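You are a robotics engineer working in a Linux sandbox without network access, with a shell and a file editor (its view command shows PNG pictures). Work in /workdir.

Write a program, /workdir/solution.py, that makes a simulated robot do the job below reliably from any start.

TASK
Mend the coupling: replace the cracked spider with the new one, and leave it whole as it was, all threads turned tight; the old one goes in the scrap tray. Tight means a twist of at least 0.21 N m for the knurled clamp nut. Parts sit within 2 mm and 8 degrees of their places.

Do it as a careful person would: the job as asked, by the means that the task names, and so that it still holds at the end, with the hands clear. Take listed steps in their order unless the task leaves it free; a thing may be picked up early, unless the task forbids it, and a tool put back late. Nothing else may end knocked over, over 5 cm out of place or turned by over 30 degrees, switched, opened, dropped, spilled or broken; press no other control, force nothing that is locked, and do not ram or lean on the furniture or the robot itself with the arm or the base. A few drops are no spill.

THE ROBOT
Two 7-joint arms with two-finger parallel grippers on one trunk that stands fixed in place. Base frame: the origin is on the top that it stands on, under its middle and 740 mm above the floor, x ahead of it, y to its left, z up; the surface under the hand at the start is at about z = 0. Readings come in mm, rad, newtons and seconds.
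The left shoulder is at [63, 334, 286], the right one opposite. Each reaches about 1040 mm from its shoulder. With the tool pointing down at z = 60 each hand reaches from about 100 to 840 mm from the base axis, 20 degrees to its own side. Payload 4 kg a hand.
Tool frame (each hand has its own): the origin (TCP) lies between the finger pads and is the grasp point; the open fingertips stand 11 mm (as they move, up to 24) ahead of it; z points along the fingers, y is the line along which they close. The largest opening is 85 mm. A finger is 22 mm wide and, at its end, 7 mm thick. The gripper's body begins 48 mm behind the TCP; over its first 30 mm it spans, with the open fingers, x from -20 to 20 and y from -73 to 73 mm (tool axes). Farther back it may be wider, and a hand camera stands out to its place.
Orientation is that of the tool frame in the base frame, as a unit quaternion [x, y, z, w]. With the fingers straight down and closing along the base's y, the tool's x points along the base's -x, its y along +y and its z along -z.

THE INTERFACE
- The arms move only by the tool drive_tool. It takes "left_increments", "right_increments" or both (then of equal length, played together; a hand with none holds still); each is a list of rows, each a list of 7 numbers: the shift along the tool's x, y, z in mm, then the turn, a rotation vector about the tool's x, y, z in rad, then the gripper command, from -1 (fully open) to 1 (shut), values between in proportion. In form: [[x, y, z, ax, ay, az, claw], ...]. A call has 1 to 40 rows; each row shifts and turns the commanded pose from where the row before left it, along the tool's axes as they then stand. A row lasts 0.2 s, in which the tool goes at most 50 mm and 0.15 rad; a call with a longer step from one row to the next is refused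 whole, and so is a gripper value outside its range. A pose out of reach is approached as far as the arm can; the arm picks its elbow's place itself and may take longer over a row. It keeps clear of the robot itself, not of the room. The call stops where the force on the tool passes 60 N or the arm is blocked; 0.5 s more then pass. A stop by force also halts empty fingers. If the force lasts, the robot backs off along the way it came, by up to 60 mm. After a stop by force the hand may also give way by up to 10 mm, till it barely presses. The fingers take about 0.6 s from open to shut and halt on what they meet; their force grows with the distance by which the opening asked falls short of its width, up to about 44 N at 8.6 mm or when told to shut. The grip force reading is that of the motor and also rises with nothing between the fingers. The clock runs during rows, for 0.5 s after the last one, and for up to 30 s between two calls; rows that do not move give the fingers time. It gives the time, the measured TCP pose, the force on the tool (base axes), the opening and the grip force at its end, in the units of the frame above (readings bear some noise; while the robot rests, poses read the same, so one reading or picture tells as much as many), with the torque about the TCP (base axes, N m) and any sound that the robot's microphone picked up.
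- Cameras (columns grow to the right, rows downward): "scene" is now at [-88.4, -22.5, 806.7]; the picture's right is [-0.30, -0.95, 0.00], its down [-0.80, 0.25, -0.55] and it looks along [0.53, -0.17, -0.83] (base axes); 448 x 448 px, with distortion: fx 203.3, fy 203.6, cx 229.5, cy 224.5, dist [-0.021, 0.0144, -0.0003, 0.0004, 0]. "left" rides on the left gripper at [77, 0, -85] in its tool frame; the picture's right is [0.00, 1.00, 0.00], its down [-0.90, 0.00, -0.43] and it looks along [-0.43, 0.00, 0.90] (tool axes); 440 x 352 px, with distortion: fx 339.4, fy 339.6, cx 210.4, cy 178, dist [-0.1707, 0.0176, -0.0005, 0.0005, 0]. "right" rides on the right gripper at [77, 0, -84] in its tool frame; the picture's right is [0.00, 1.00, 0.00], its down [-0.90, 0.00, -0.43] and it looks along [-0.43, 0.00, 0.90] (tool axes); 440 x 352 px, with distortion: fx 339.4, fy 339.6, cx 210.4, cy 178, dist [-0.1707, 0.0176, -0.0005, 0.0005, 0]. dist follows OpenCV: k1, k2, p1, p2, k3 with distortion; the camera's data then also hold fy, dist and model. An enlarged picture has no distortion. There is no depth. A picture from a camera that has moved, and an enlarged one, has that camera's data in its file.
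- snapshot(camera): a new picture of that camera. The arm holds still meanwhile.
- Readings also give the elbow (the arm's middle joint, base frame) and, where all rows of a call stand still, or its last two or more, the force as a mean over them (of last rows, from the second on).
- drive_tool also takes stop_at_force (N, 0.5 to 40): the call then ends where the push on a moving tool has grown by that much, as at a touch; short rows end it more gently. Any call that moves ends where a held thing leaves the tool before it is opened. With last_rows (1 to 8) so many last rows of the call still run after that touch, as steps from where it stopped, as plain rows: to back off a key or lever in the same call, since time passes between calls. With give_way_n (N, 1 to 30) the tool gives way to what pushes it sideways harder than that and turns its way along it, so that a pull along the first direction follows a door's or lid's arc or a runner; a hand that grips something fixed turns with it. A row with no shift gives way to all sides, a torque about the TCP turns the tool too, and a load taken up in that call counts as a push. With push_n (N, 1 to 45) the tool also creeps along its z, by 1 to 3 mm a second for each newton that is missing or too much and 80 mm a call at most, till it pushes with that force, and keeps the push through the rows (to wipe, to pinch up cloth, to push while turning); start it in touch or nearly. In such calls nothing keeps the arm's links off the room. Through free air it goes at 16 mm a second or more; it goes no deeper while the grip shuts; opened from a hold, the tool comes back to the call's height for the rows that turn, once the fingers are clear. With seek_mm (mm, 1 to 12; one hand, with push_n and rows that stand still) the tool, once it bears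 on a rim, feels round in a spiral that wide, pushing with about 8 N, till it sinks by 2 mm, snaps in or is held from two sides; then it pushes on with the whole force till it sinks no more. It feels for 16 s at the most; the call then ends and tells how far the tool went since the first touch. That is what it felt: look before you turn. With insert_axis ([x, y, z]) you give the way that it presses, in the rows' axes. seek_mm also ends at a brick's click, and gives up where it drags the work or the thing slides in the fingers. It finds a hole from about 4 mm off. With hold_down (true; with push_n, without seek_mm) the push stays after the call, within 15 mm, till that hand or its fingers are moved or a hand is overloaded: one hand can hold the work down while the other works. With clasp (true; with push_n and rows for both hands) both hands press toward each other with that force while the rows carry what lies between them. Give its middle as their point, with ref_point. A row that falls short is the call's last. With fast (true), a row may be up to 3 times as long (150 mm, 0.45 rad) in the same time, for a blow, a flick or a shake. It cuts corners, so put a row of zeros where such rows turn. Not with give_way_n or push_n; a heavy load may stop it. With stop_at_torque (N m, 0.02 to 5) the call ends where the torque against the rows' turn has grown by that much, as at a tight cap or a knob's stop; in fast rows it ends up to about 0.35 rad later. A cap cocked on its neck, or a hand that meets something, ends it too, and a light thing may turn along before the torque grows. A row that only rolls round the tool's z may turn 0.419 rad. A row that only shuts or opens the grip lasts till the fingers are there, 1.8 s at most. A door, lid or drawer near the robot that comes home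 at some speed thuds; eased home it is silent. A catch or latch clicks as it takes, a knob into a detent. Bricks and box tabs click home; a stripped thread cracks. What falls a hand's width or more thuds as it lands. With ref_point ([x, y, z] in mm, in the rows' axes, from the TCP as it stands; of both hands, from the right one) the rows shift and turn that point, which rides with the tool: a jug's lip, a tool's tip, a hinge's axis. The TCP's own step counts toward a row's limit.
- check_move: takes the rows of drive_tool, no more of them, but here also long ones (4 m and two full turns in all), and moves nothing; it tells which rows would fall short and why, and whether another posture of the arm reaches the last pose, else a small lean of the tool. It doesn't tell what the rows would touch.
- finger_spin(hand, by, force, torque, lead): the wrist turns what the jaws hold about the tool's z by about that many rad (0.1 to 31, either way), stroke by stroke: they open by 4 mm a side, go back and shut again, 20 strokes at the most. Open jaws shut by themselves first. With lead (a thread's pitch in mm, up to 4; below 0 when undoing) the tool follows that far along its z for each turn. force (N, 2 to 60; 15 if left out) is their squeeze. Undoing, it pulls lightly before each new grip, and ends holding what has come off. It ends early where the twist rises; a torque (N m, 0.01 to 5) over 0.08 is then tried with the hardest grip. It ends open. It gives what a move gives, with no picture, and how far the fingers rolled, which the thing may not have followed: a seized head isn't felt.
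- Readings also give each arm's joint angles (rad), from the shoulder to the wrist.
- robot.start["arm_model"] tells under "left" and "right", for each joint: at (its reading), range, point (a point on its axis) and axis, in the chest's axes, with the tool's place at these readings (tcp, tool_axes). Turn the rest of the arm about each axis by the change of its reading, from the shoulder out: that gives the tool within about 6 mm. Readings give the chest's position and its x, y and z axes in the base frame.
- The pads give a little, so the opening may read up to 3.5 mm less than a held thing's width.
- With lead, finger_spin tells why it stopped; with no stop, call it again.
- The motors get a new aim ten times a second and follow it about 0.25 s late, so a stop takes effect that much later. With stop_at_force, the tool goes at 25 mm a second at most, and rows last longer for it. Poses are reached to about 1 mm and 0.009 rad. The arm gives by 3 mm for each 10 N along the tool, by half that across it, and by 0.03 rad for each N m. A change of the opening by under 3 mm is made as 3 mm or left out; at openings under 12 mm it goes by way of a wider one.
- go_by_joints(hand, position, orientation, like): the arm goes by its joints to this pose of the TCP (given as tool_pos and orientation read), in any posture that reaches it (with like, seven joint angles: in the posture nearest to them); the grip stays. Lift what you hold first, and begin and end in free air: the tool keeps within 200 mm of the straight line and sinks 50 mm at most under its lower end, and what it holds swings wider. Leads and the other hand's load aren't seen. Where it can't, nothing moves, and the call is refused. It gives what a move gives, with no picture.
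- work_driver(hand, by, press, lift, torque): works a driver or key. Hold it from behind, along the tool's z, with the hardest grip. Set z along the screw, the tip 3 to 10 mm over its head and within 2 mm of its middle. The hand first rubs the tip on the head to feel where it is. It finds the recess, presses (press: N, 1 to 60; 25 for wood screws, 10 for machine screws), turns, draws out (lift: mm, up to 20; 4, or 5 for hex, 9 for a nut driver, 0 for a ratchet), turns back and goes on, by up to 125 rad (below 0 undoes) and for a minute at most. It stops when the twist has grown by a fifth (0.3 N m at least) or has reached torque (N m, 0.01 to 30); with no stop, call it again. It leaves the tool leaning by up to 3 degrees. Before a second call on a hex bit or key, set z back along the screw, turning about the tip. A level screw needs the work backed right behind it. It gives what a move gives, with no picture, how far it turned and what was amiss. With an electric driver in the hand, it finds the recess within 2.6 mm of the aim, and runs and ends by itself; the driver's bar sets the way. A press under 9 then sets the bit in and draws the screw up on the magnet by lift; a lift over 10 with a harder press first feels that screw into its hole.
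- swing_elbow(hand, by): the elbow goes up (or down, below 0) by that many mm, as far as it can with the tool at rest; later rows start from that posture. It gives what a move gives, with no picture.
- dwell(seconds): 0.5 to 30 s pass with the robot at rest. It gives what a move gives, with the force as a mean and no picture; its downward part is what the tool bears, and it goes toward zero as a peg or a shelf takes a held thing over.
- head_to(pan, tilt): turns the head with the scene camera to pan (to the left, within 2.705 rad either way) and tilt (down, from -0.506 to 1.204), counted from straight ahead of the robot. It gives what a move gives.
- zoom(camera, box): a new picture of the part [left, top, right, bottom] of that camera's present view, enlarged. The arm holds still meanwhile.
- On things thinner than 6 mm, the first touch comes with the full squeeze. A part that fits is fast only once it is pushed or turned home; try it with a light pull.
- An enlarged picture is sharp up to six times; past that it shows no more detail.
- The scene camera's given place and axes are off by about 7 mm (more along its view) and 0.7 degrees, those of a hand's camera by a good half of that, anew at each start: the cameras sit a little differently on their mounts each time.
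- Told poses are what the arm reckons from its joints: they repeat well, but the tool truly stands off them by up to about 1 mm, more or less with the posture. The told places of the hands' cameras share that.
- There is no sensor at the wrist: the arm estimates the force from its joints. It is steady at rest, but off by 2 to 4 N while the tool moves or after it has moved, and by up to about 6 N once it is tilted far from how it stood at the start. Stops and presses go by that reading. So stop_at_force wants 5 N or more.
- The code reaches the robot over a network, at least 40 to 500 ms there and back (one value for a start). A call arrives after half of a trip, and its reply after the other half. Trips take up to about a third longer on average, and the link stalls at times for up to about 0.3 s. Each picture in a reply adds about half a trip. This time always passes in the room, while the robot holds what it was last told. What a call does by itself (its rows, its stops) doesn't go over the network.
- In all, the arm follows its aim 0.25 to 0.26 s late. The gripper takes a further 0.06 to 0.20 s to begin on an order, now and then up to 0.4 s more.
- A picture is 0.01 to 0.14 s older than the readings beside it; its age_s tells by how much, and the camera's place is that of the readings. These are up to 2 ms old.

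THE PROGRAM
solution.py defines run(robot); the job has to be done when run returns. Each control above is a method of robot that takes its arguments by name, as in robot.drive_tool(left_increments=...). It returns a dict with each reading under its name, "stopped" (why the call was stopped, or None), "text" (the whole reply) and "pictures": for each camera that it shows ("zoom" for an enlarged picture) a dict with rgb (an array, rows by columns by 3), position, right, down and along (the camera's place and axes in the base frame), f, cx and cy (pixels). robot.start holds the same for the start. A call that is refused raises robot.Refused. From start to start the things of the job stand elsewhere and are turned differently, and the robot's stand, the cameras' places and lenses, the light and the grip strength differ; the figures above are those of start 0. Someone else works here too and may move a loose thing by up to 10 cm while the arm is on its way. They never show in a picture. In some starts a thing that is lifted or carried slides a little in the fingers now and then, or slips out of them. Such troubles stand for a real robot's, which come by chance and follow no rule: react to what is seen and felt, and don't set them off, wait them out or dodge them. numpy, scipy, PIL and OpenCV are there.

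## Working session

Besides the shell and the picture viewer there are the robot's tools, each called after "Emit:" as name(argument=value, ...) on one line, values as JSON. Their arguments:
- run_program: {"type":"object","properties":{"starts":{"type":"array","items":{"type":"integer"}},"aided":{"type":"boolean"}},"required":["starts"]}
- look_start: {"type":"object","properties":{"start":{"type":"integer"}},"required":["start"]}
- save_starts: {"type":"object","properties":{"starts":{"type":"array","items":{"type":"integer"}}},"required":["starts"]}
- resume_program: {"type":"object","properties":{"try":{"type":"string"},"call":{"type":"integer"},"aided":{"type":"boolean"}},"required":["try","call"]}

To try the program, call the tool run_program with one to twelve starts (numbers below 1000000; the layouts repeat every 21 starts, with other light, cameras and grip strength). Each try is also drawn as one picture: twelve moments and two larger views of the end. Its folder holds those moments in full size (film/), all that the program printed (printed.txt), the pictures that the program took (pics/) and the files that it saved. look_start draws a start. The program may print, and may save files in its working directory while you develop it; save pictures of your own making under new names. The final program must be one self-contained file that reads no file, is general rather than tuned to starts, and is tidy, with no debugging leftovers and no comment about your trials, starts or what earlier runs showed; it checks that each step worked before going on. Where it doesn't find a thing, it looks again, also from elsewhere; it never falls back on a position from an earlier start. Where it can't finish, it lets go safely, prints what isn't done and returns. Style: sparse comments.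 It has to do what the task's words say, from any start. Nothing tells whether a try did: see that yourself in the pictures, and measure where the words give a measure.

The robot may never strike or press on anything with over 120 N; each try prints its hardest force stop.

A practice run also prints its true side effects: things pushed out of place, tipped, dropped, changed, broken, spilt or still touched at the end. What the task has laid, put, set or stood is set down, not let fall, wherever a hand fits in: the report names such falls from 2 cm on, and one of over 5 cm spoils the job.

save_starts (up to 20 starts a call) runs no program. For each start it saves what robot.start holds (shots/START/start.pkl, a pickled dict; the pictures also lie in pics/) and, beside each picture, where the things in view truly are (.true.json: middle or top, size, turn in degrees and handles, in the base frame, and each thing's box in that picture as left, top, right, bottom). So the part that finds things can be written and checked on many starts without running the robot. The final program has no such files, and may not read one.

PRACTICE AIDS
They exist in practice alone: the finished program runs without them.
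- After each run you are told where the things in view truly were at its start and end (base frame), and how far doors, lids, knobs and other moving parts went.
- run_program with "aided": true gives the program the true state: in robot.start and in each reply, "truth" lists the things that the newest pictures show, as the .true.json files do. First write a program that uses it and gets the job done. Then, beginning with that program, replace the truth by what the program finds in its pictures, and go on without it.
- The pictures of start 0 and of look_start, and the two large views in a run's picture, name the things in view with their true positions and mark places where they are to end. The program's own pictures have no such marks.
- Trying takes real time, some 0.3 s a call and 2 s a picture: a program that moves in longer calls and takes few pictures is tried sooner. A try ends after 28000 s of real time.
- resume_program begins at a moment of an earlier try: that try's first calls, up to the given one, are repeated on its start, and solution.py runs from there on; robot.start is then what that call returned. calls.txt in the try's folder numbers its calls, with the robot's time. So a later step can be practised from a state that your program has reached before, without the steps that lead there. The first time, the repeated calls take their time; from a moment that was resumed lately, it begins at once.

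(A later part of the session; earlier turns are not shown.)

View /workdir/runs/021_start73/film.png

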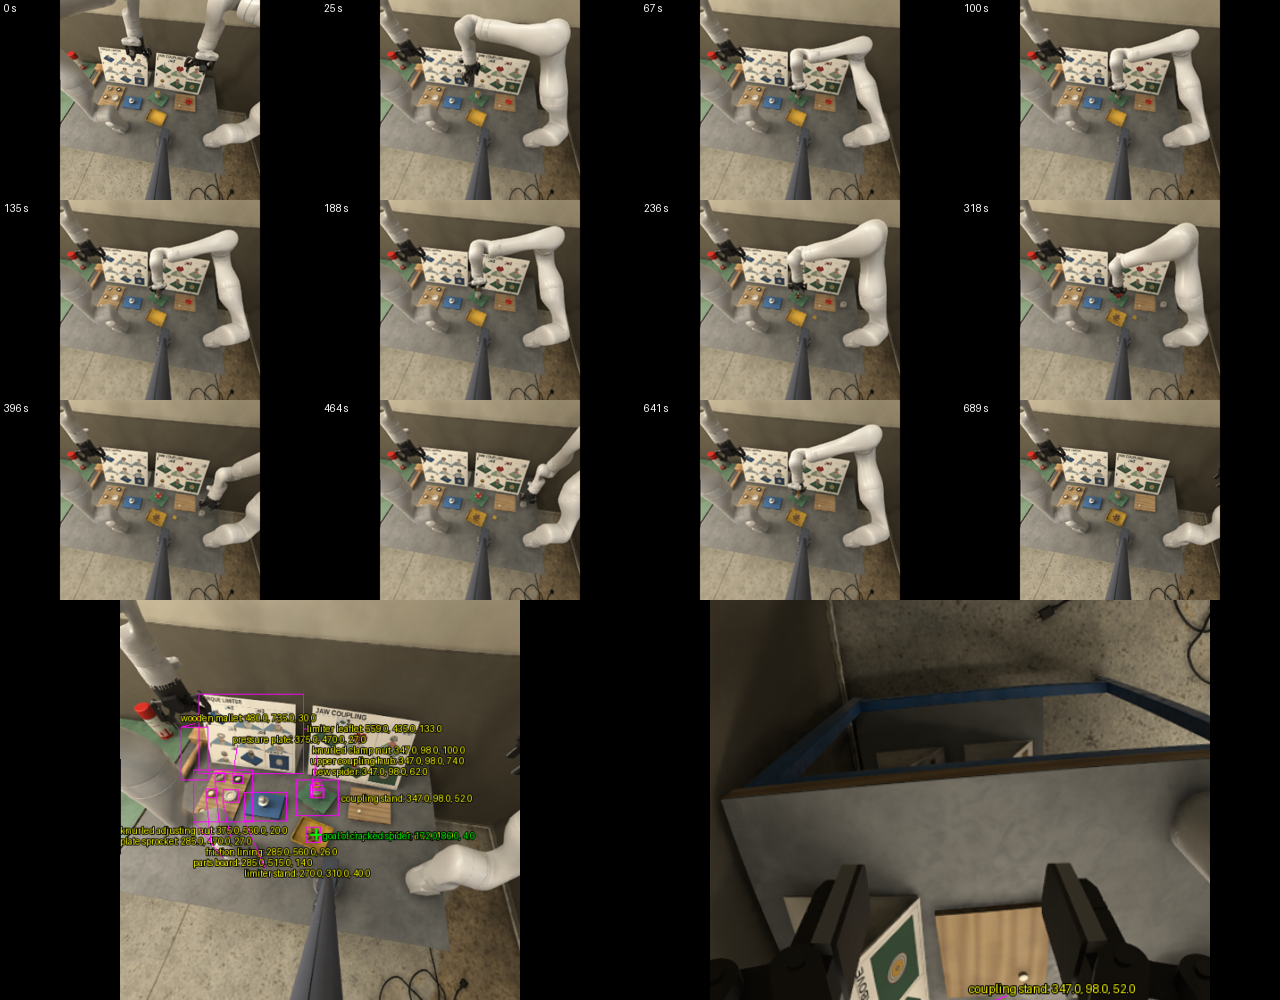

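```bash
cd /workdir && cat runs/021_start73/printed.txt; for s in 20 63 65 66 69 70 72 73 74 77 78 81; do echo -n "$((s%21)) "; done; echo; for s in 64 67 68 71 75 76 79 80 82 83; do echo -n "$((s%21)) "; done; echo; ls runs | sed 's/.*start//' | sort -n | uniq | tr '\n' ' '
```

```text
Trouble: the hub slipped out of the fingers.
The nut is down, and took a twist of 0.27 N m.
The coupling is mended.
20 0 2 3 6 7 9 10 11 14 15 18 
1 4 5 8 12 13 16 17 19 20 
0 2 5 6 9 10 11 14 15 18 20 22 24 25 26 28 29 30 32 33 34 35 39 42 44 45 48 49 51 53 54 58 59 61 63 65 66 69 70 72 73 74 77 78 81 
```

Emit:
run_program(starts=[64,67,68,71,75,76,79,80,82,83])

```text
start 64: the program ran to its end; ended at 601 s after 402 calls; force stops 0; side effects: none; picture: runs/022_start64/film.png
truly, at the start (base frame, mm): coupling stand middle [245.0, -145.0, 52.0], turned -143.0 degrees; new spider middle [268.0, -331.0, 20.0], turned -171.0 degrees; upper coupling hub middle [245.0, -145.0, 74.0], turned -83.0 degrees; knurled clamp nut middle [245.0, -145.0, 100.0], turned -143.0 degrees; scrap top [440.0, -365.0, 4.0], turned -90.0 degrees; coupling leaflet middle [609.0, -343.0, 133.0], turned -91.0 degrees; scrap tray middle [440.0, -365.0, 13.0], turned -90.0 degrees; parts board middle [254.0, -361.0, 10.0], turned -103.0 degrees; limiter leaflet middle [609.0, 185.0, 133.0], turned -90.0 degrees; limiter stand middle [320.0, 60.0, 40.0], turned -90.0 degrees; pressure plate middle [425.0, 220.0, 27.0], turned -55.0 degrees
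truly, at the end (base frame, mm): coupling stand middle [245.0, -145.0, 52.0], turned -143.0 degrees; new spider middle [245.0, -145.0, 62.0], turned -142.0 degrees; upper coupling hub middle [245.0, -145.0, 74.0], turned -82.0 degrees; knurled clamp nut middle [245.0, -145.0, 100.0], turned -22.0 degrees; cracked spider middle [443.0, -366.0, 12.0], turned 180.0 degrees; scrap top [440.0, -365.0, 4.0], turned -90.0 degrees; scrap tray middle [440.0, -365.0, 13.0], turned -90.0 degrees; friction lining middle [335.0, 310.0, 26.0], turned -90.0 degrees; knurled adjusting nut middle [425.0, 310.0, 20.0], turned -90.0 degrees; coupling leaflet middle [609.0, -343.0, 133.0], turned -91.0 degrees; wooden mallet middle [530.0, 485.0, 30.0], turned -2.0 degrees; parts board middle [254.0, -361.0, 10.0], turned -103.0 degrees; bronze centre bush middle [245.0, 310.0, 27.0], turned -90.0 degrees; parts board middle [335.0, 265.0, 14.0], turned -90.0 degrees; pressure plate middle [425.0, 220.0, 27.0], turned -55.0 degrees; plate sprocket middle [335.0, 220.0, 27.0], turned -90.0 degrees
The nut is down, and took a twist of 0.40 N m.
The coupling is mended.

start 67: the program ran to its end; ended at 687 s after 429 calls; force stops 0; side effects: none; picture: runs/022_start67/film.png
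truly, at the start (base frame, mm): coupling stand middle [371.0, -155.0, 52.0], turned -115.0 degrees; new spider middle [209.0, -443.0, 20.0], turned -88.0 degrees; upper coupling hub middle [371.0, -155.0, 74.0], turned -55.0 degrees; knurled clamp nut middle [371.0, -155.0, 100.0], turned -115.0 degrees; cracked spider middle [371.0, -155.0, 62.0], turned -115.0 degrees; scrap top [440.0, -365.0, 4.0], turned -90.0 degrees; scrap tray middle [440.0, -365.0, 13.0], turned -90.0 degrees; coupling leaflet middle [612.0, -288.0, 133.0], turned -89.0 degrees; parts board middle [259.0, -412.0, 10.0], turned -77.0 degrees; limiter stand middle [320.0, 60.0, 40.0], turned -90.0 degrees; limiter leaflet middle [609.0, 185.0, 133.0], turned -90.0 degrees
truly, at the end (base frame, mm): coupling stand middle [371.0, -155.0, 52.0], turned -114.0 degrees; new spider middle [372.0, -155.0, 62.0], turned -54.0 degrees; upper coupling hub middle [372.0, -155.0, 74.0], turned -54.0 degrees; knurled clamp nut middle [371.0, -155.0, 100.0], turned 8.0 degrees; cracked spider middle [441.0, -367.0, 12.0], turned 120.0 degrees; scrap top [440.0, -365.0, 4.0], turned -90.0 degrees; scrap tray middle [440.0, -365.0, 13.0], turned -90.0 degrees; parts board middle [259.0, -412.0, 10.0], turned -77.0 degrees; friction lining middle [335.0, 310.0, 26.0], turned -90.0 degrees; knurled adjusting nut middle [425.0, 310.0, 20.0], turned -90.0 degrees; wooden mallet middle [530.0, 485.0, 30.0], turned -2.0 degrees; bronze centre bush middle [245.0, 310.0, 27.0], turned -90.0 degrees; coupling leaflet middle [612.0, -288.0, 133.0], turned -89.0 degrees; parts board middle [335.0, 265.0, 14.0], turned -90.0 degrees; pressure plate middle [425.0, 220.0, 27.0], turned -55.0 degrees; plate sprocket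 middle [335.0, 220.0, 27.0], turned -90.0 degrees
Trouble: the cracked spider slipped out of the fingers.
Trouble: the new spider slipped out of the fingers.
Trouble: the new spider slipped out of the fingers.
The nut is down, and took a twist of 0.39 N m.
The coupling is mended.

start 68: the program ran to its end; ended at 577 s after 353 calls; force stops 0; side effects: none; picture: runs/022_start68/film.png
truly, at the start (base frame, mm): coupling stand middle [351.0, -157.0, 52.0], turned -152.0 degrees; new spider middle [169.0, -347.0, 20.0], turned -109.0 degrees; upper coupling hub middle [351.0, -157.0, 74.0], turned -92.0 degrees; knurled clamp nut middle [351.0, -157.0, 100.0], turned -152.0 degrees; scrap top [440.0, -365.0, 4.0], turned -90.0 degrees; coupling leaflet middle [609.0, -285.0, 133.0], turned -90.0 degrees; limiter leaflet middle [609.0, 185.0, 133.0], turned -90.0 degrees; scrap tray middle [440.0, -365.0, 13.0], turned -90.0 degrees; limiter stand middle [320.0, 60.0, 40.0], turned -90.0 degrees; pressure plate middle [425.0, 220.0, 27.0], turned -55.0 degrees; parts board middle [247.0, -403.0, 10.0], turned -91.0 degrees; plate sprocket middle [335.0, 220.0, 27.0], turned -90.0 degrees
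truly, at the end (base frame, mm): coupling stand middle [351.0, -157.0, 52.0], turned -152.0 degrees; new spider middle [351.0, -157.0, 62.0], turned 28.0 degrees; upper coupling hub middle [351.0, -157.0, 74.0], turned -92.0 degrees; knurled clamp nut middle [351.0, -157.0, 100.0], turned -28.0 degrees; cracked spider middle [442.0, -365.0, 12.0], turned -180.0 degrees; scrap top [440.0, -365.0, 4.0], turned -90.0 degrees; scrap tray middle [440.0, -365.0, 13.0], turned -90.0 degrees; parts board middle [247.0, -403.0, 10.0], turned -91.0 degrees; friction lining middle [335.0, 310.0, 26.0], turned -90.0 degrees; knurled adjusting nut middle [425.0, 310.0, 20.0], turned -90.0 degrees; wooden mallet middle [530.0, 485.0, 30.0], turned -2.0 degrees; bronze centre bush middle [245.0, 310.0, 27.0], turned -90.0 degrees; coupling leaflet middle [609.0, -285.0, 133.0], turned -90.0 degrees; parts board middle [335.0, 265.0, 14.0], turned -90.0 degrees; pressure plate middle [425.0, 220.0, 27.0], turned -55.0 degrees; plate sprocket middle [335.0, 220.0, 27.0], turned -90.0 degrees
Trouble: the hub slipped out of the fingers.
The nut is down, and took a twist of 0.31 N m.
The coupling is mended.

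start 71: the program ran to its end; ended at 665 s after 352 calls; force stops 0; side effects: none; picture: runs/022_start71/film.png
truly, at the start (base frame, mm): coupling stand middle [191.0, 16.0, 52.0], turned -133.0 degrees; new spider middle [345.0, 45.0, 8.0], turned 12.0 degrees; upper coupling hub middle [191.0, 16.0, 74.0], turned -73.0 degrees; knurled clamp nut middle [191.0, 16.0, 100.0], turned -133.0 degrees; scrap top [390.0, -215.0, 4.0], turned -90.0 degrees; coupling leaflet middle [559.0, -135.0, 133.0], turned -90.0 degrees; scrap tray middle [390.0, -215.0, 13.0], turned -90.0 degrees; limiter leaflet middle [559.0, 335.0, 133.0], turned -90.0 degrees; limiter stand middle [270.0, 210.0, 40.0], turned -90.0 degrees; parts board middle [225.0, -215.0, 10.0], turned -90.0 degrees; pressure plate middle [375.0, 370.0, 27.0], turned -55.0 degrees
truly, at the end (base frame, mm): coupling stand middle [191.0, 16.0, 52.0], turned -133.0 degrees; new spider middle [191.0, 17.0, 62.0], turned 46.0 degrees; upper coupling hub middle [191.0, 16.0, 74.0], turned -75.0 degrees; knurled clamp nut middle [191.0, 16.0, 100.0], turned -87.0 degrees; cracked spider middle [392.0, -216.0, 12.0], turned -120.0 degrees; scrap top [390.0, -215.0, 4.0], turned -90.0 degrees; knurled adjusting nut middle [375.0, 460.0, 20.0], turned -90.0 degrees; friction lining middle [285.0, 460.0, 26.0], turned -90.0 degrees; pressure plate middle [375.0, 370.0, 27.0], turned -55.0 degrees; limiter leaflet middle [559.0, 335.0, 133.0], turned -90.0 degrees; plate sprocket middle [285.0, 370.0, 27.0], turned -90.0 degrees; parts board middle [285.0, 415.0, 14.0], turned -90.0 degrees; wooden mallet middle [480.0, 635.0, 30.0], turned -2.0 degrees; friction lining middle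 [195.0, 370.0, 26.0], turned -90.0 degrees; scrap tray middle [390.0, -215.0, 13.0], turned -90.0 degrees; limiter stand middle [270.0, 210.0, 40.0], turned -90.0 degrees
The nut is down, and took a twist of 0.29 N m.
The coupling is mended.

start 75: the program ran to its end; ended at 666 s after 382 calls; force stops 0; side effects: none; picture: runs/022_start75/film.png
truly, at the start (base frame, mm): coupling stand middle [370.0, -155.0, 52.0], turned -34.0 degrees; new spider middle [218.0, -372.0, 20.0], turned 144.0 degrees; upper coupling hub middle [370.0, -155.0, 74.0], turned 26.0 degrees; knurled clamp nut middle [370.0, -155.0, 100.0], turned -34.0 degrees; cracked spider middle [370.0, -155.0, 62.0], turned -34.0 degrees; scrap top [440.0, -365.0, 4.0], turned -90.0 degrees; scrap tray middle [440.0, -365.0, 13.0], turned -90.0 degrees; coupling leaflet middle [609.0, -285.0, 133.0], turned -90.0 degrees; parts board middle [215.0, -355.0, 10.0], turned -89.0 degrees; limiter stand middle [320.0, 60.0, 40.0], turned -90.0 degrees; limiter leaflet middle [609.0, 185.0, 133.0], turned -90.0 degrees
truly, at the end (base frame, mm): coupling stand middle [370.0, -155.0, 52.0], turned -34.0 degrees; new spider middle [370.0, -155.0, 62.0], turned -95.0 degrees; upper coupling hub middle [370.0, -155.0, 74.0], turned 25.0 degrees; knurled clamp nut middle [370.0, -155.0, 100.0], turned 123.0 degrees; cracked spider middle [442.0, -366.0, 12.0], turned -120.0 degrees; scrap top [440.0, -365.0, 4.0], turned -90.0 degrees; scrap tray middle [440.0, -365.0, 13.0], turned -90.0 degrees; friction lining middle [335.0, 310.0, 26.0], turned -90.0 degrees; knurled adjusting nut middle [425.0, 310.0, 20.0], turned -90.0 degrees; wooden mallet middle [530.0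, 485.0, 30.0], turned -2.0 degrees; bronze centre bush middle [245.0, 310.0, 27.0], turned -90.0 degrees; parts board middle [215.0, -355.0, 10.0], turned -89.0 degrees; coupling leaflet middle [609.0, -285.0, 133.0], turned -90.0 degrees; parts board middle [335.0, 265.0, 14.0], turned -90.0 degrees; pressure plate middle [425.0, 220.0, 27.0], turned -55.0 degrees; plate sprocket middle [335.0, 220.0, 27.0], turned -90.0 degrees
Trouble: the nut slipped out of the fingers.
The nut is down, and took a twist of 0.27 N m.
The coupling is mended.

start 76: the program ran to its end; ended at 691 s after 390 calls; force stops 0; side effects: none; picture: runs/022_start76/film.png
truly, at the start (base frame, mm): coupling stand middle [404.0, -124.0, 52.0], turned -97.0 degrees; new spider middle [330.0, -321.0, 20.0], turned 135.0 degrees; upper coupling hub middle [404.0, -124.0, 74.0], turned -37.0 degrees; knurled clamp nut middle [404.0, -124.0, 100.0], turned -97.0 degrees; cracked spider middle [404.0, -124.0, 62.0], turned -97.0 degrees; scrap top [440.0, -365.0, 4.0], turned -90.0 degrees; limiter leaflet middle [609.0, 185.0, 133.0], turned -90.0 degrees; coupling leaflet middle [610.0, -289.0, 133.0], turned -90.0 degrees; limiter stand middle [320.0, 60.0, 40.0], turned -90.0 degrees; pressure plate middle [425.0, 220.0, 27.0], turned -55.0 degrees; scrap tray middle [440.0, -365.0, 13.0], turned -90.0 degrees; plate sprocket middle [335.0, 220.0, 27.0], turned -90.0 degrees; parts board middle [246.0, -352.0, 10.0], turned -117.0 degrees; knurled adjusting nut middle [425.0, 310.0, 20.0], turned -90.0 degrees
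truly, at the end (base frame, mm): coupling stand middle [404.0, -124.0, 52.0], turned -97.0 degrees; new spider middle [404.0, -124.0, 62.0], turned 143.0 degrees; upper coupling hub middle [404.0, -124.0, 74.0], turned -37.0 degrees; knurled clamp nut middle [404.0, -124.0, 100.0], turned 19.0 degrees; cracked spider middle [443.0, -367.0, 12.0], turned -120.0 degrees; scrap top [440.0, -365.0, 4.0], turned -90.0 degrees; scrap tray middle [440.0, -365.0, 13.0], turned -90.0 degrees; friction lining middle [335.0, 310.0, 26.0], turned -90.0 degrees; knurled adjusting nut middle [425.0, 310.0, 20.0], turned -90.0 degrees; wooden mallet middle [530.0, 485.0, 30.0], turned -2.0 degrees; parts board middle [246.0, -352.0, 10.0], turned -117.0 degrees; bronze centre bush middle [245.0, 310.0, 27.0], turned -90.0 degrees; coupling leaflet middle [610.0, -289.0, 133.0], turned -90.0 degrees; parts board middle [335.0, 265.0, 14.0], turned -90.0 degrees; pressure plate middle [425.0, 220.0, 27.0], turned -55.0 degrees; plate sprocket middle [335.0, 220.0, 27.0], turned -90.0 degrees
The nut is down, and took a twist of 0.29 N m.
The coupling is mended.

start 79: the program ran to its end; ended at 734 s after 492 calls; force stops 0; side effects: none; picture: runs/022_start79/film.png
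truly, at the start (base frame, mm): coupling stand middle [312.0, -172.0, 52.0], turned -24.0 degrees; new spider middle [216.0, -422.0, 20.0], turned 142.0 degrees; upper coupling hub middle [312.0, -172.0, 74.0], turned 36.0 degrees; knurled clamp nut middle [312.0, -172.0, 100.0], turned -24.0 degrees; cracked spider middle [312.0, -172.0, 62.0], turned -24.0 degrees; scrap top [440.0, -365.0, 4.0], turned -90.0 degrees; coupling leaflet middle [609.0, -266.0, 133.0], turned -91.0 degrees; limiter leaflet middle [609.0, 185.0, 133.0], turned -90.0 degrees; limiter stand middle [320.0, 60.0, 40.0], turned -90.0 degrees; scrap tray middle [440.0, -365.0, 13.0], turned -90.0 degrees; pressure plate middle [425.0, 220.0, 27.0], turned -55.0 degrees; parts board middle [270.0, -387.0, 10.0], turned -82.0 degrees; plate sprocket middle [335.0, 220.0, 27.0], turned -90.0 degrees
truly, at the end (base frame, mm): coupling stand middle [312.0, -172.0, 52.0], turned -23.0 degrees; new spider middle [313.0, -172.0, 62.0], turned -24.0 degrees; upper coupling hub middle [312.0, -173.0, 74.0], turned 35.0 degrees; knurled clamp nut middle [312.0, -172.0, 100.0], turned 92.0 degrees; cracked spider middle [443.0, -366.0, 12.0], turned -120.0 degrees; scrap top [440.0, -365.0, 4.0], turned -90.0 degrees; scrap tray middle [440.0, -365.0, 13.0], turned -90.0 degrees; parts board middle [270.0, -387.0, 10.0], turned -82.0 degrees; friction lining middle [335.0, 310.0, 26.0], turned -90.0 degrees; knurled adjusting nut middle [425.0, 310.0, 20.0], turned -90.0 degrees; wooden mallet middle [530.0, 485.0, 30.0], turned -2.0 degrees; bronze centre bush middle [245.0, 310.0, 27.0], turned -90.0 degrees; parts board middle [335.0, 265.0, 14.0], turned -90.0 degrees; coupling leaflet middle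 [609.0, -266.0, 133.0], turned -91.0 degrees; pressure plate middle [425.0, 220.0, 27.0], turned -55.0 degrees; plate sprocket middle [335.0, 220.0, 27.0], turned -90.0 degrees
The nut is down, and took a twist of 0.37 N m.
The coupling is mended.

start 80: the program ran to its end; ended at 550 s after 352 calls; force stops 0; side effects: none; picture: runs/022_start80/film.png
truly, at the start (base frame, mm): coupling stand middle [286.0, -176.0, 52.0], turned -129.0 degrees; new spider middle [276.0, -326.0, 20.0], turned -65.0 degrees; upper coupling hub middle [286.0, -176.0, 74.0], turned -69.0 degrees; knurled clamp nut middle [286.0, -176.0, 100.0], turned -129.0 degrees; scrap top [390.0, -415.0, 4.0], turned -90.0 degrees; coupling leaflet middle [559.0, -335.0, 133.0], turned -90.0 degrees; scrap tray middle [390.0, -415.0, 13.0], turned -90.0 degrees; limiter leaflet middle [559.0, 135.0, 133.0], turned -90.0 degrees; pressure plate middle [375.0, 170.0, 27.0], turned -55.0 degrees; limiter stand middle [270.0, 10.0, 40.0], turned -90.0 degrees; parts board middle [226.0, -417.0, 10.0], turned -86.0 degrees; plate sprocket middle [285.0, 170.0, 27.0], turned -90.0 degrees
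truly, at the end (base frame, mm): coupling stand middle [286.0, -176.0, 52.0], turned -129.0 degrees; new spider middle [286.0, -176.0, 62.0], turned -8.0 degrees; upper coupling hub middle [286.0, -177.0, 74.0], turned -68.0 degrees; knurled clamp nut middle [286.0, -176.0, 100.0], turned -56.0 degrees; cracked spider middle [392.0, -416.0, 12.0], turned -120.0 degrees; scrap top [390.0, -415.0, 4.0], turned -90.0 degrees; scrap tray middle [390.0, -415.0, 13.0], turned -90.0 degrees; coupling leaflet middle [559.0, -335.0, 133.0], turned -90.0 degrees; wooden mallet middle [480.0, 435.0, 30.0], turned -2.0 degrees; parts board middle [226.0, -417.0, 10.0], turned -86.0 degrees; knurled adjusting nut middle [375.0, 260.0, 20.0], turned -90.0 degrees; friction lining middle [285.0, 260.0, 26.0], turned -90.0 degrees; bronze centre bush middle [195.0, 260.0, 27.0], turned -90.0 degrees; parts board middle [285.0, 215.0, 14.0], turned -90.0 degrees
The nut is down, and took a twist of 0.31 N m.
The coupling is mended.

start 82: the program ran to its end; ended at 612 s after 362 calls; force stops 0; side effects: none; picture: runs/022_start82/film.png
truly, at the start (base frame, mm): coupling stand middle [265.0, -147.0, 52.0], turned -89.0 degrees; new spider middle [409.0, -139.0, 8.0], turned 7.0 degrees; upper coupling hub middle [265.0, -147.0, 74.0], turned -29.0 degrees; knurled clamp nut middle [265.0, -147.0, 100.0], turned -89.0 degrees; cracked spider middle [265.0, -147.0, 62.0], turned -89.0 degrees; scrap top [440.0, -365.0, 4.0], turned -90.0 degrees; scrap tray middle [440.0, -365.0, 13.0], turned -90.0 degrees; coupling leaflet middle [609.0, -285.0, 133.0], turned -90.0 degrees; parts board middle [275.0, -365.0, 10.0], turned -90.0 degrees; limiter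 stand middle [320.0, 60.0, 40.0], turned -90.0 degrees
truly, at the end (base frame, mm): coupling stand middle [265.0, -147.0, 52.0], turned -89.0 degrees; new spider middle [265.0, -146.0, 62.0], turned 32.0 degrees; upper coupling hub middle [265.0, -147.0, 74.0], turned -28.0 degrees; knurled clamp nut middle [265.0, -147.0, 100.0], turned 33.0 degrees; cracked spider middle [442.0, -366.0, 12.0], turned -180.0 degrees; scrap top [440.0, -365.0, 4.0], turned -90.0 degrees; scrap tray middle [440.0, -365.0, 13.0], turned -90.0 degrees; friction lining middle [335.0, 310.0, 26.0], turned -90.0 degrees; knurled adjusting nut middle [425.0, 310.0, 20.0], turned -90.0 degrees; parts board middle [275.0, -365.0, 10.0], turned -90.0 degrees; wooden mallet middle [530.0, 485.0, 30.0], turned -2.0 degrees; lid middle [650.0, 710.0, 153.0], turned -78.0 degrees; bronze centre bush middle [245.0, 310.0, 27.0], turned -90.0 degrees; coupling leaflet middle [609.0, -285.0, 133.0], turned -90.0 degrees; parts board middle [335.0, 265.0, 14.0], turned -90.0 degrees; pressure plate middle [425.0, 220.0, 27.0], turned -55.0 degrees
Trouble: the nut slipped out of the fingers.
The nut is down, and took a twist of 0.38 N m.
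The coupling is mended.

start 83: the program ran to its end; ended at 585 s after 386 calls; force stops 0; side effects: none; picture: runs/022_start83/film.png
truly, at the start (base frame, mm): coupling stand middle [248.0, -16.0, 52.0], turned -23.0 degrees; new spider middle [100.0, -204.0, 8.0], turned -1.0 degrees; upper coupling hub middle [248.0, -16.0, 74.0], turned 37.0 degrees; knurled clamp nut middle [248.0, -16.0, 100.0], turned -23.0 degrees; scrap top [390.0, -215.0, 4.0], turned -90.0 degrees; coupling leaflet middle [559.0, -135.0, 133.0], turned -90.0 degrees; scrap tray middle [390.0, -215.0, 13.0], turned -90.0 degrees
truly, at the end (base frame, mm): coupling stand middle [248.0, -16.0, 52.0], turned -23.0 degrees; new spider middle [248.0, -16.0, 62.0], turned -23.0 degrees; upper coupling hub middle [248.0, -16.0, 74.0], turned 37.0 degrees; knurled clamp nut middle [248.0, -16.0, 100.0], turned 95.0 degrees; cracked spider middle [390.0, -215.0, 12.0], turned 30.0 degrees; scrap top [390.0, -215.0, 4.0], turned -90.0 degrees; knurled adjusting nut middle [375.0, 460.0, 20.0], turned -90.0 degrees; friction lining middle [285.0, 460.0, 26.0], turned -90.0 degrees; pressure plate middle [375.0, 370.0, 27.0], turned -55.0 degrees; limiter leaflet middle [559.0, 335.0, 133.0], turned -90.0 degrees; plate sprocket middle [285.0, 370.0, 27.0], turned -90.0 degrees; parts board middle [285.0, 415.0, 14.0], turned -90.0 degrees; wooden mallet middle [480.0, 635.0, 30.0], turned -2.0 degrees; friction lining middle [195.0, 370.0, 26.0], turned -90.0 degrees; scrap tray middle [390.0, -215.0, 13.0], turned -90.0 degrees; limiter stand middle [270.0, 210.0, 40.0], turned -90.0 degrees
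The nut is down, and took a twist of 0.35 N m.
The coupling is mended.
```

View /workdir/runs/022_start67/film.png

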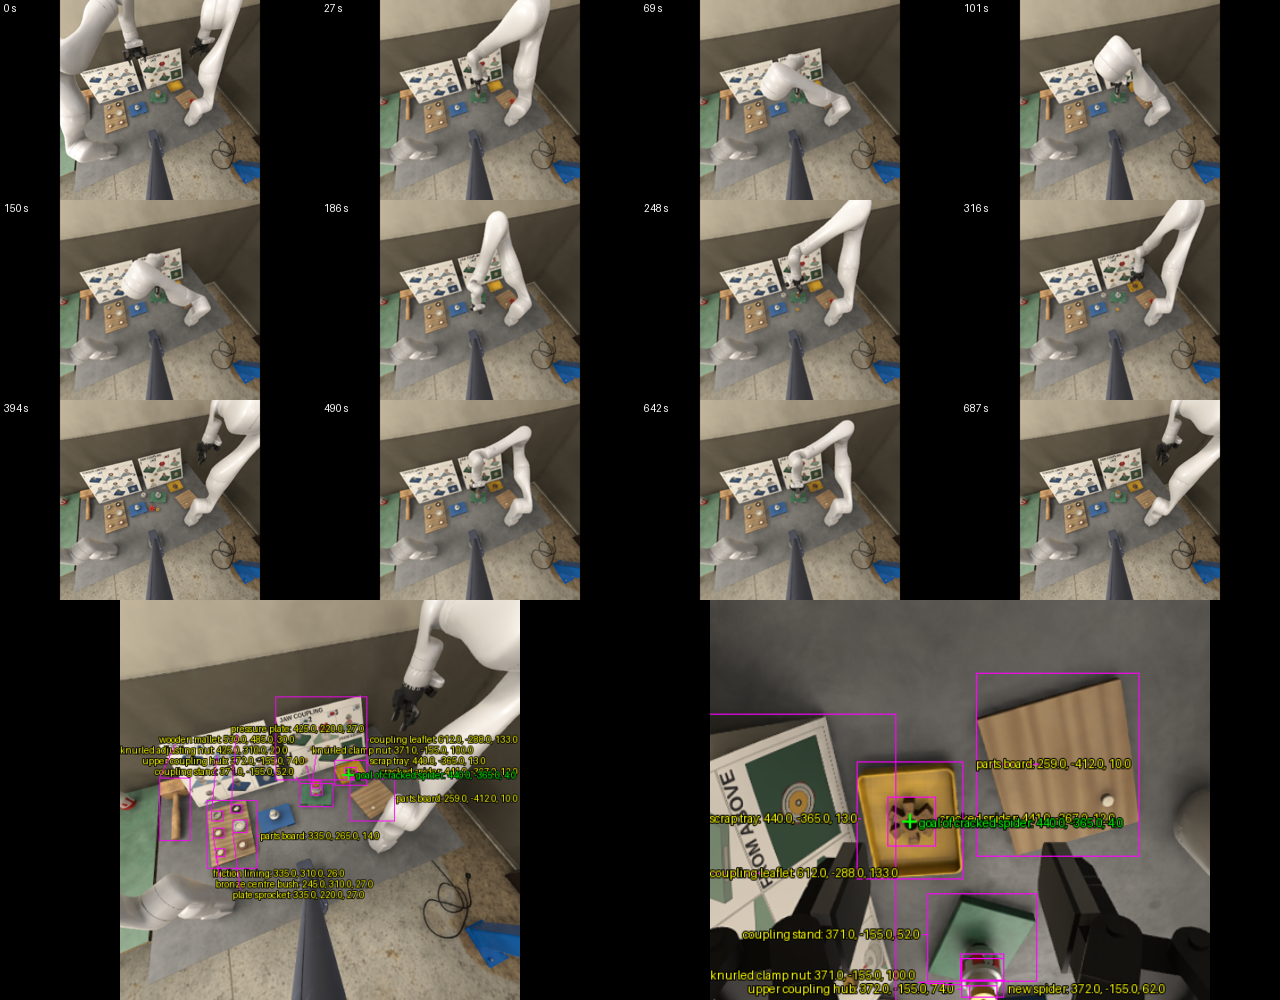

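```bash
cd /workdir && for d in runs/021_* runs/022_*; do cmp -s $d/solution.py solution.py && s=same || s=DIFFERENT; echo "$d $s | $(grep -v '^The coupling is mended' $d/printed.txt | tr '\n' ' ')"; done
python3 - <<'E'
# start: stand turn, hub turn before, hub turn after, spider turn after, spider/hub/nut offsets from the stand axis
T={64:(-143,-83,-82,-142,(0,0),(0,0)),67:(-114,-55,-54,-54,(1,0),(1,0)),68:(-152,-92,-92,28,(0,0),(0,0)),
71:(-133,-73,-75,46,(0,1),(0,0)),75:(-34,26,25,-95,(0,0),(0,0)),76:(-97,-37,-37,143,(0,0),(0,0)),
79:(-23,36,35,-24,(1,0),(0,-1)),80:(-129,-69,-68,-8,(0,0),(0,-1)),82:(-89,-29,-28,32,(0,1),(0,0)),83:(-23,37,37,-23,(0,0),(0,0))}
for k,(st,h0,h1,sp,ds,dh) in T.items():
    print(k,'hub',h1-h0,'spider (mod 60)',(sp-st+30)%60-30,'offsets',ds,dh)
E
ls runs/022_start67/pics | head -80
```

```text
runs/021_start20 same | The nut is down, and took a twist of 0.30 N m. 
runs/021_start63 same | The nut is down, and took a twist of 0.31 N m. 
runs/021_start65 same | The nut is down, and took a twist of 0.30 N m. 
runs/021_start66 same | The nut is down, and took a twist of 0.34 N m. 
runs/021_start69 same | The nut is down, and took a twist of 0.31 N m. 
runs/021_start70 same | The nut is down, and took a twist of 0.34 N m. 
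runs/021_start72 same | The nut is down, and took a twist of 0.31 N m. 
runs/021_start73 same | Trouble: the hub slipped out of the fingers. The nut is down, and took a twist of 0.27 N m. 
runs/021_start74 same | The nut is down, and took a twist of 0.30 N m. 
runs/021_start77 same | The nut is down, and took a twist of 0.31 N m. 
runs/021_start78 same | The nut is down, and took a twist of 0.39 N m. 
runs/021_start81 same | The nut is down, and took a twist of 0.28 N m. 
runs/022_start64 same | The nut is down, and took a twist of 0.40 N m. 
runs/022_start67 same | Trouble: the cracked spider slipped out of the fingers. Trouble: the new spider slipped out of the fingers. Trouble: the new spider slipped out of the fingers. The nut is down, and took a twist of 0.39 N m. 
runs/022_start68 same | Trouble: the hub slipped out of the fingers. The nut is down, and took a twist of 0.31 N m. 
runs/022_start71 same | The nut is down, and took a twist of 0.29 N m. 
runs/022_start75 same | Trouble: the nut slipped out of the fingers. The nut is down, and took a twist of 0.27 N m. 
runs/022_start76 same | The nut is down, and took a twist of 0.29 N m. 
runs/022_start79 same | The nut is down, and took a twist of 0.37 N m. 
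runs/022_start80 same | The nut is down, and took a twist of 0.31 N m. 
runs/022_start82 same | Trouble: the nut slipped out of the fingers. The nut is down, and took a twist of 0.38 N m. 
runs/022_start83 same | The nut is down, and took a twist of 0.35 N m. 
64 hub 1 spider (mod 60) 1 offsets (0, 0) (0, 0)
67 hub 1 spider (mod 60) 0 offsets (1, 0) (1, 0)
68 hub 0 spider (mod 60) 0 offsets (0, 0) (0, 0)
71 hub -2 spider (mod 60) -1 offsets (0, 1) (0, 0)
75 hub -1 spider (mod 60) -1 offsets (0, 0) (0, 0)
76 hub 0 spider (mod 60) 0 offsets (0, 0) (0, 0)
79 hub -1 spider (mod 60) -1 offsets (1, 0) (0, -1)
80 hub 1 spider (mod 60) 1 offsets (0, 0) (0, -1)
82 hub 1 spider (mod 60) 1 offsets (0, 1) (0, 0)
83 hub 0 spider (mod 60) 0 offsets (0, 0) (0, 0)
000_left.json
000_left.png
000_right.json
000_right.png
000_scene.json
000_scene.png
007_scene.json
007_scene.png
010_right.json
010_right.png
013_zoom.json
013_zoom.png
015_zoom.json
015_zoom.png
018_zoom.json
018_zoom.png
020_zoom.json
020_zoom.png
023_zoom.json
023_zoom.png
024_right.json
024_right.png
028_zoom.json
028_zoom.png
112_zoom.json
112_zoom.png
123_zoom.json
123_zoom.png
132_zoom.json
132_zoom.png
143_zoom.json
143_zoom.png
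153_scene.json
153_scene.png
157_zoom.json
157_zoom.png
161_zoom.json
161_zoom.png
164_zoom.json
164_zoom.png
168_zoom.json
168_zoom.png
171_right.json
171_right.png
174_zoom.json
174_zoom.png
178_zoom.json
178_zoom.png
182_zoom.json
182_zoom.png
191_right.json
191_right.png
194_zoom.json
194_zoom.png
202_zoom.json
202_zoom.png
204_scene.json
204_scene.png
208_zoom.json
208_zoom.png
212_zoom.json
212_zoom.png
221_scene.json
221_scene.png
225_zoom.json
225_zoom.png
229_zoom.json
229_zoom.png
238_zoom.json
238_zoom.png
248_zoom.json
248_zoom.png
259_scene.json
259_scene.png
263_zoom.json
263_zoom.png
267_zoom.json
267_zoom.png
273_zoom.json
273_zoom.png
```

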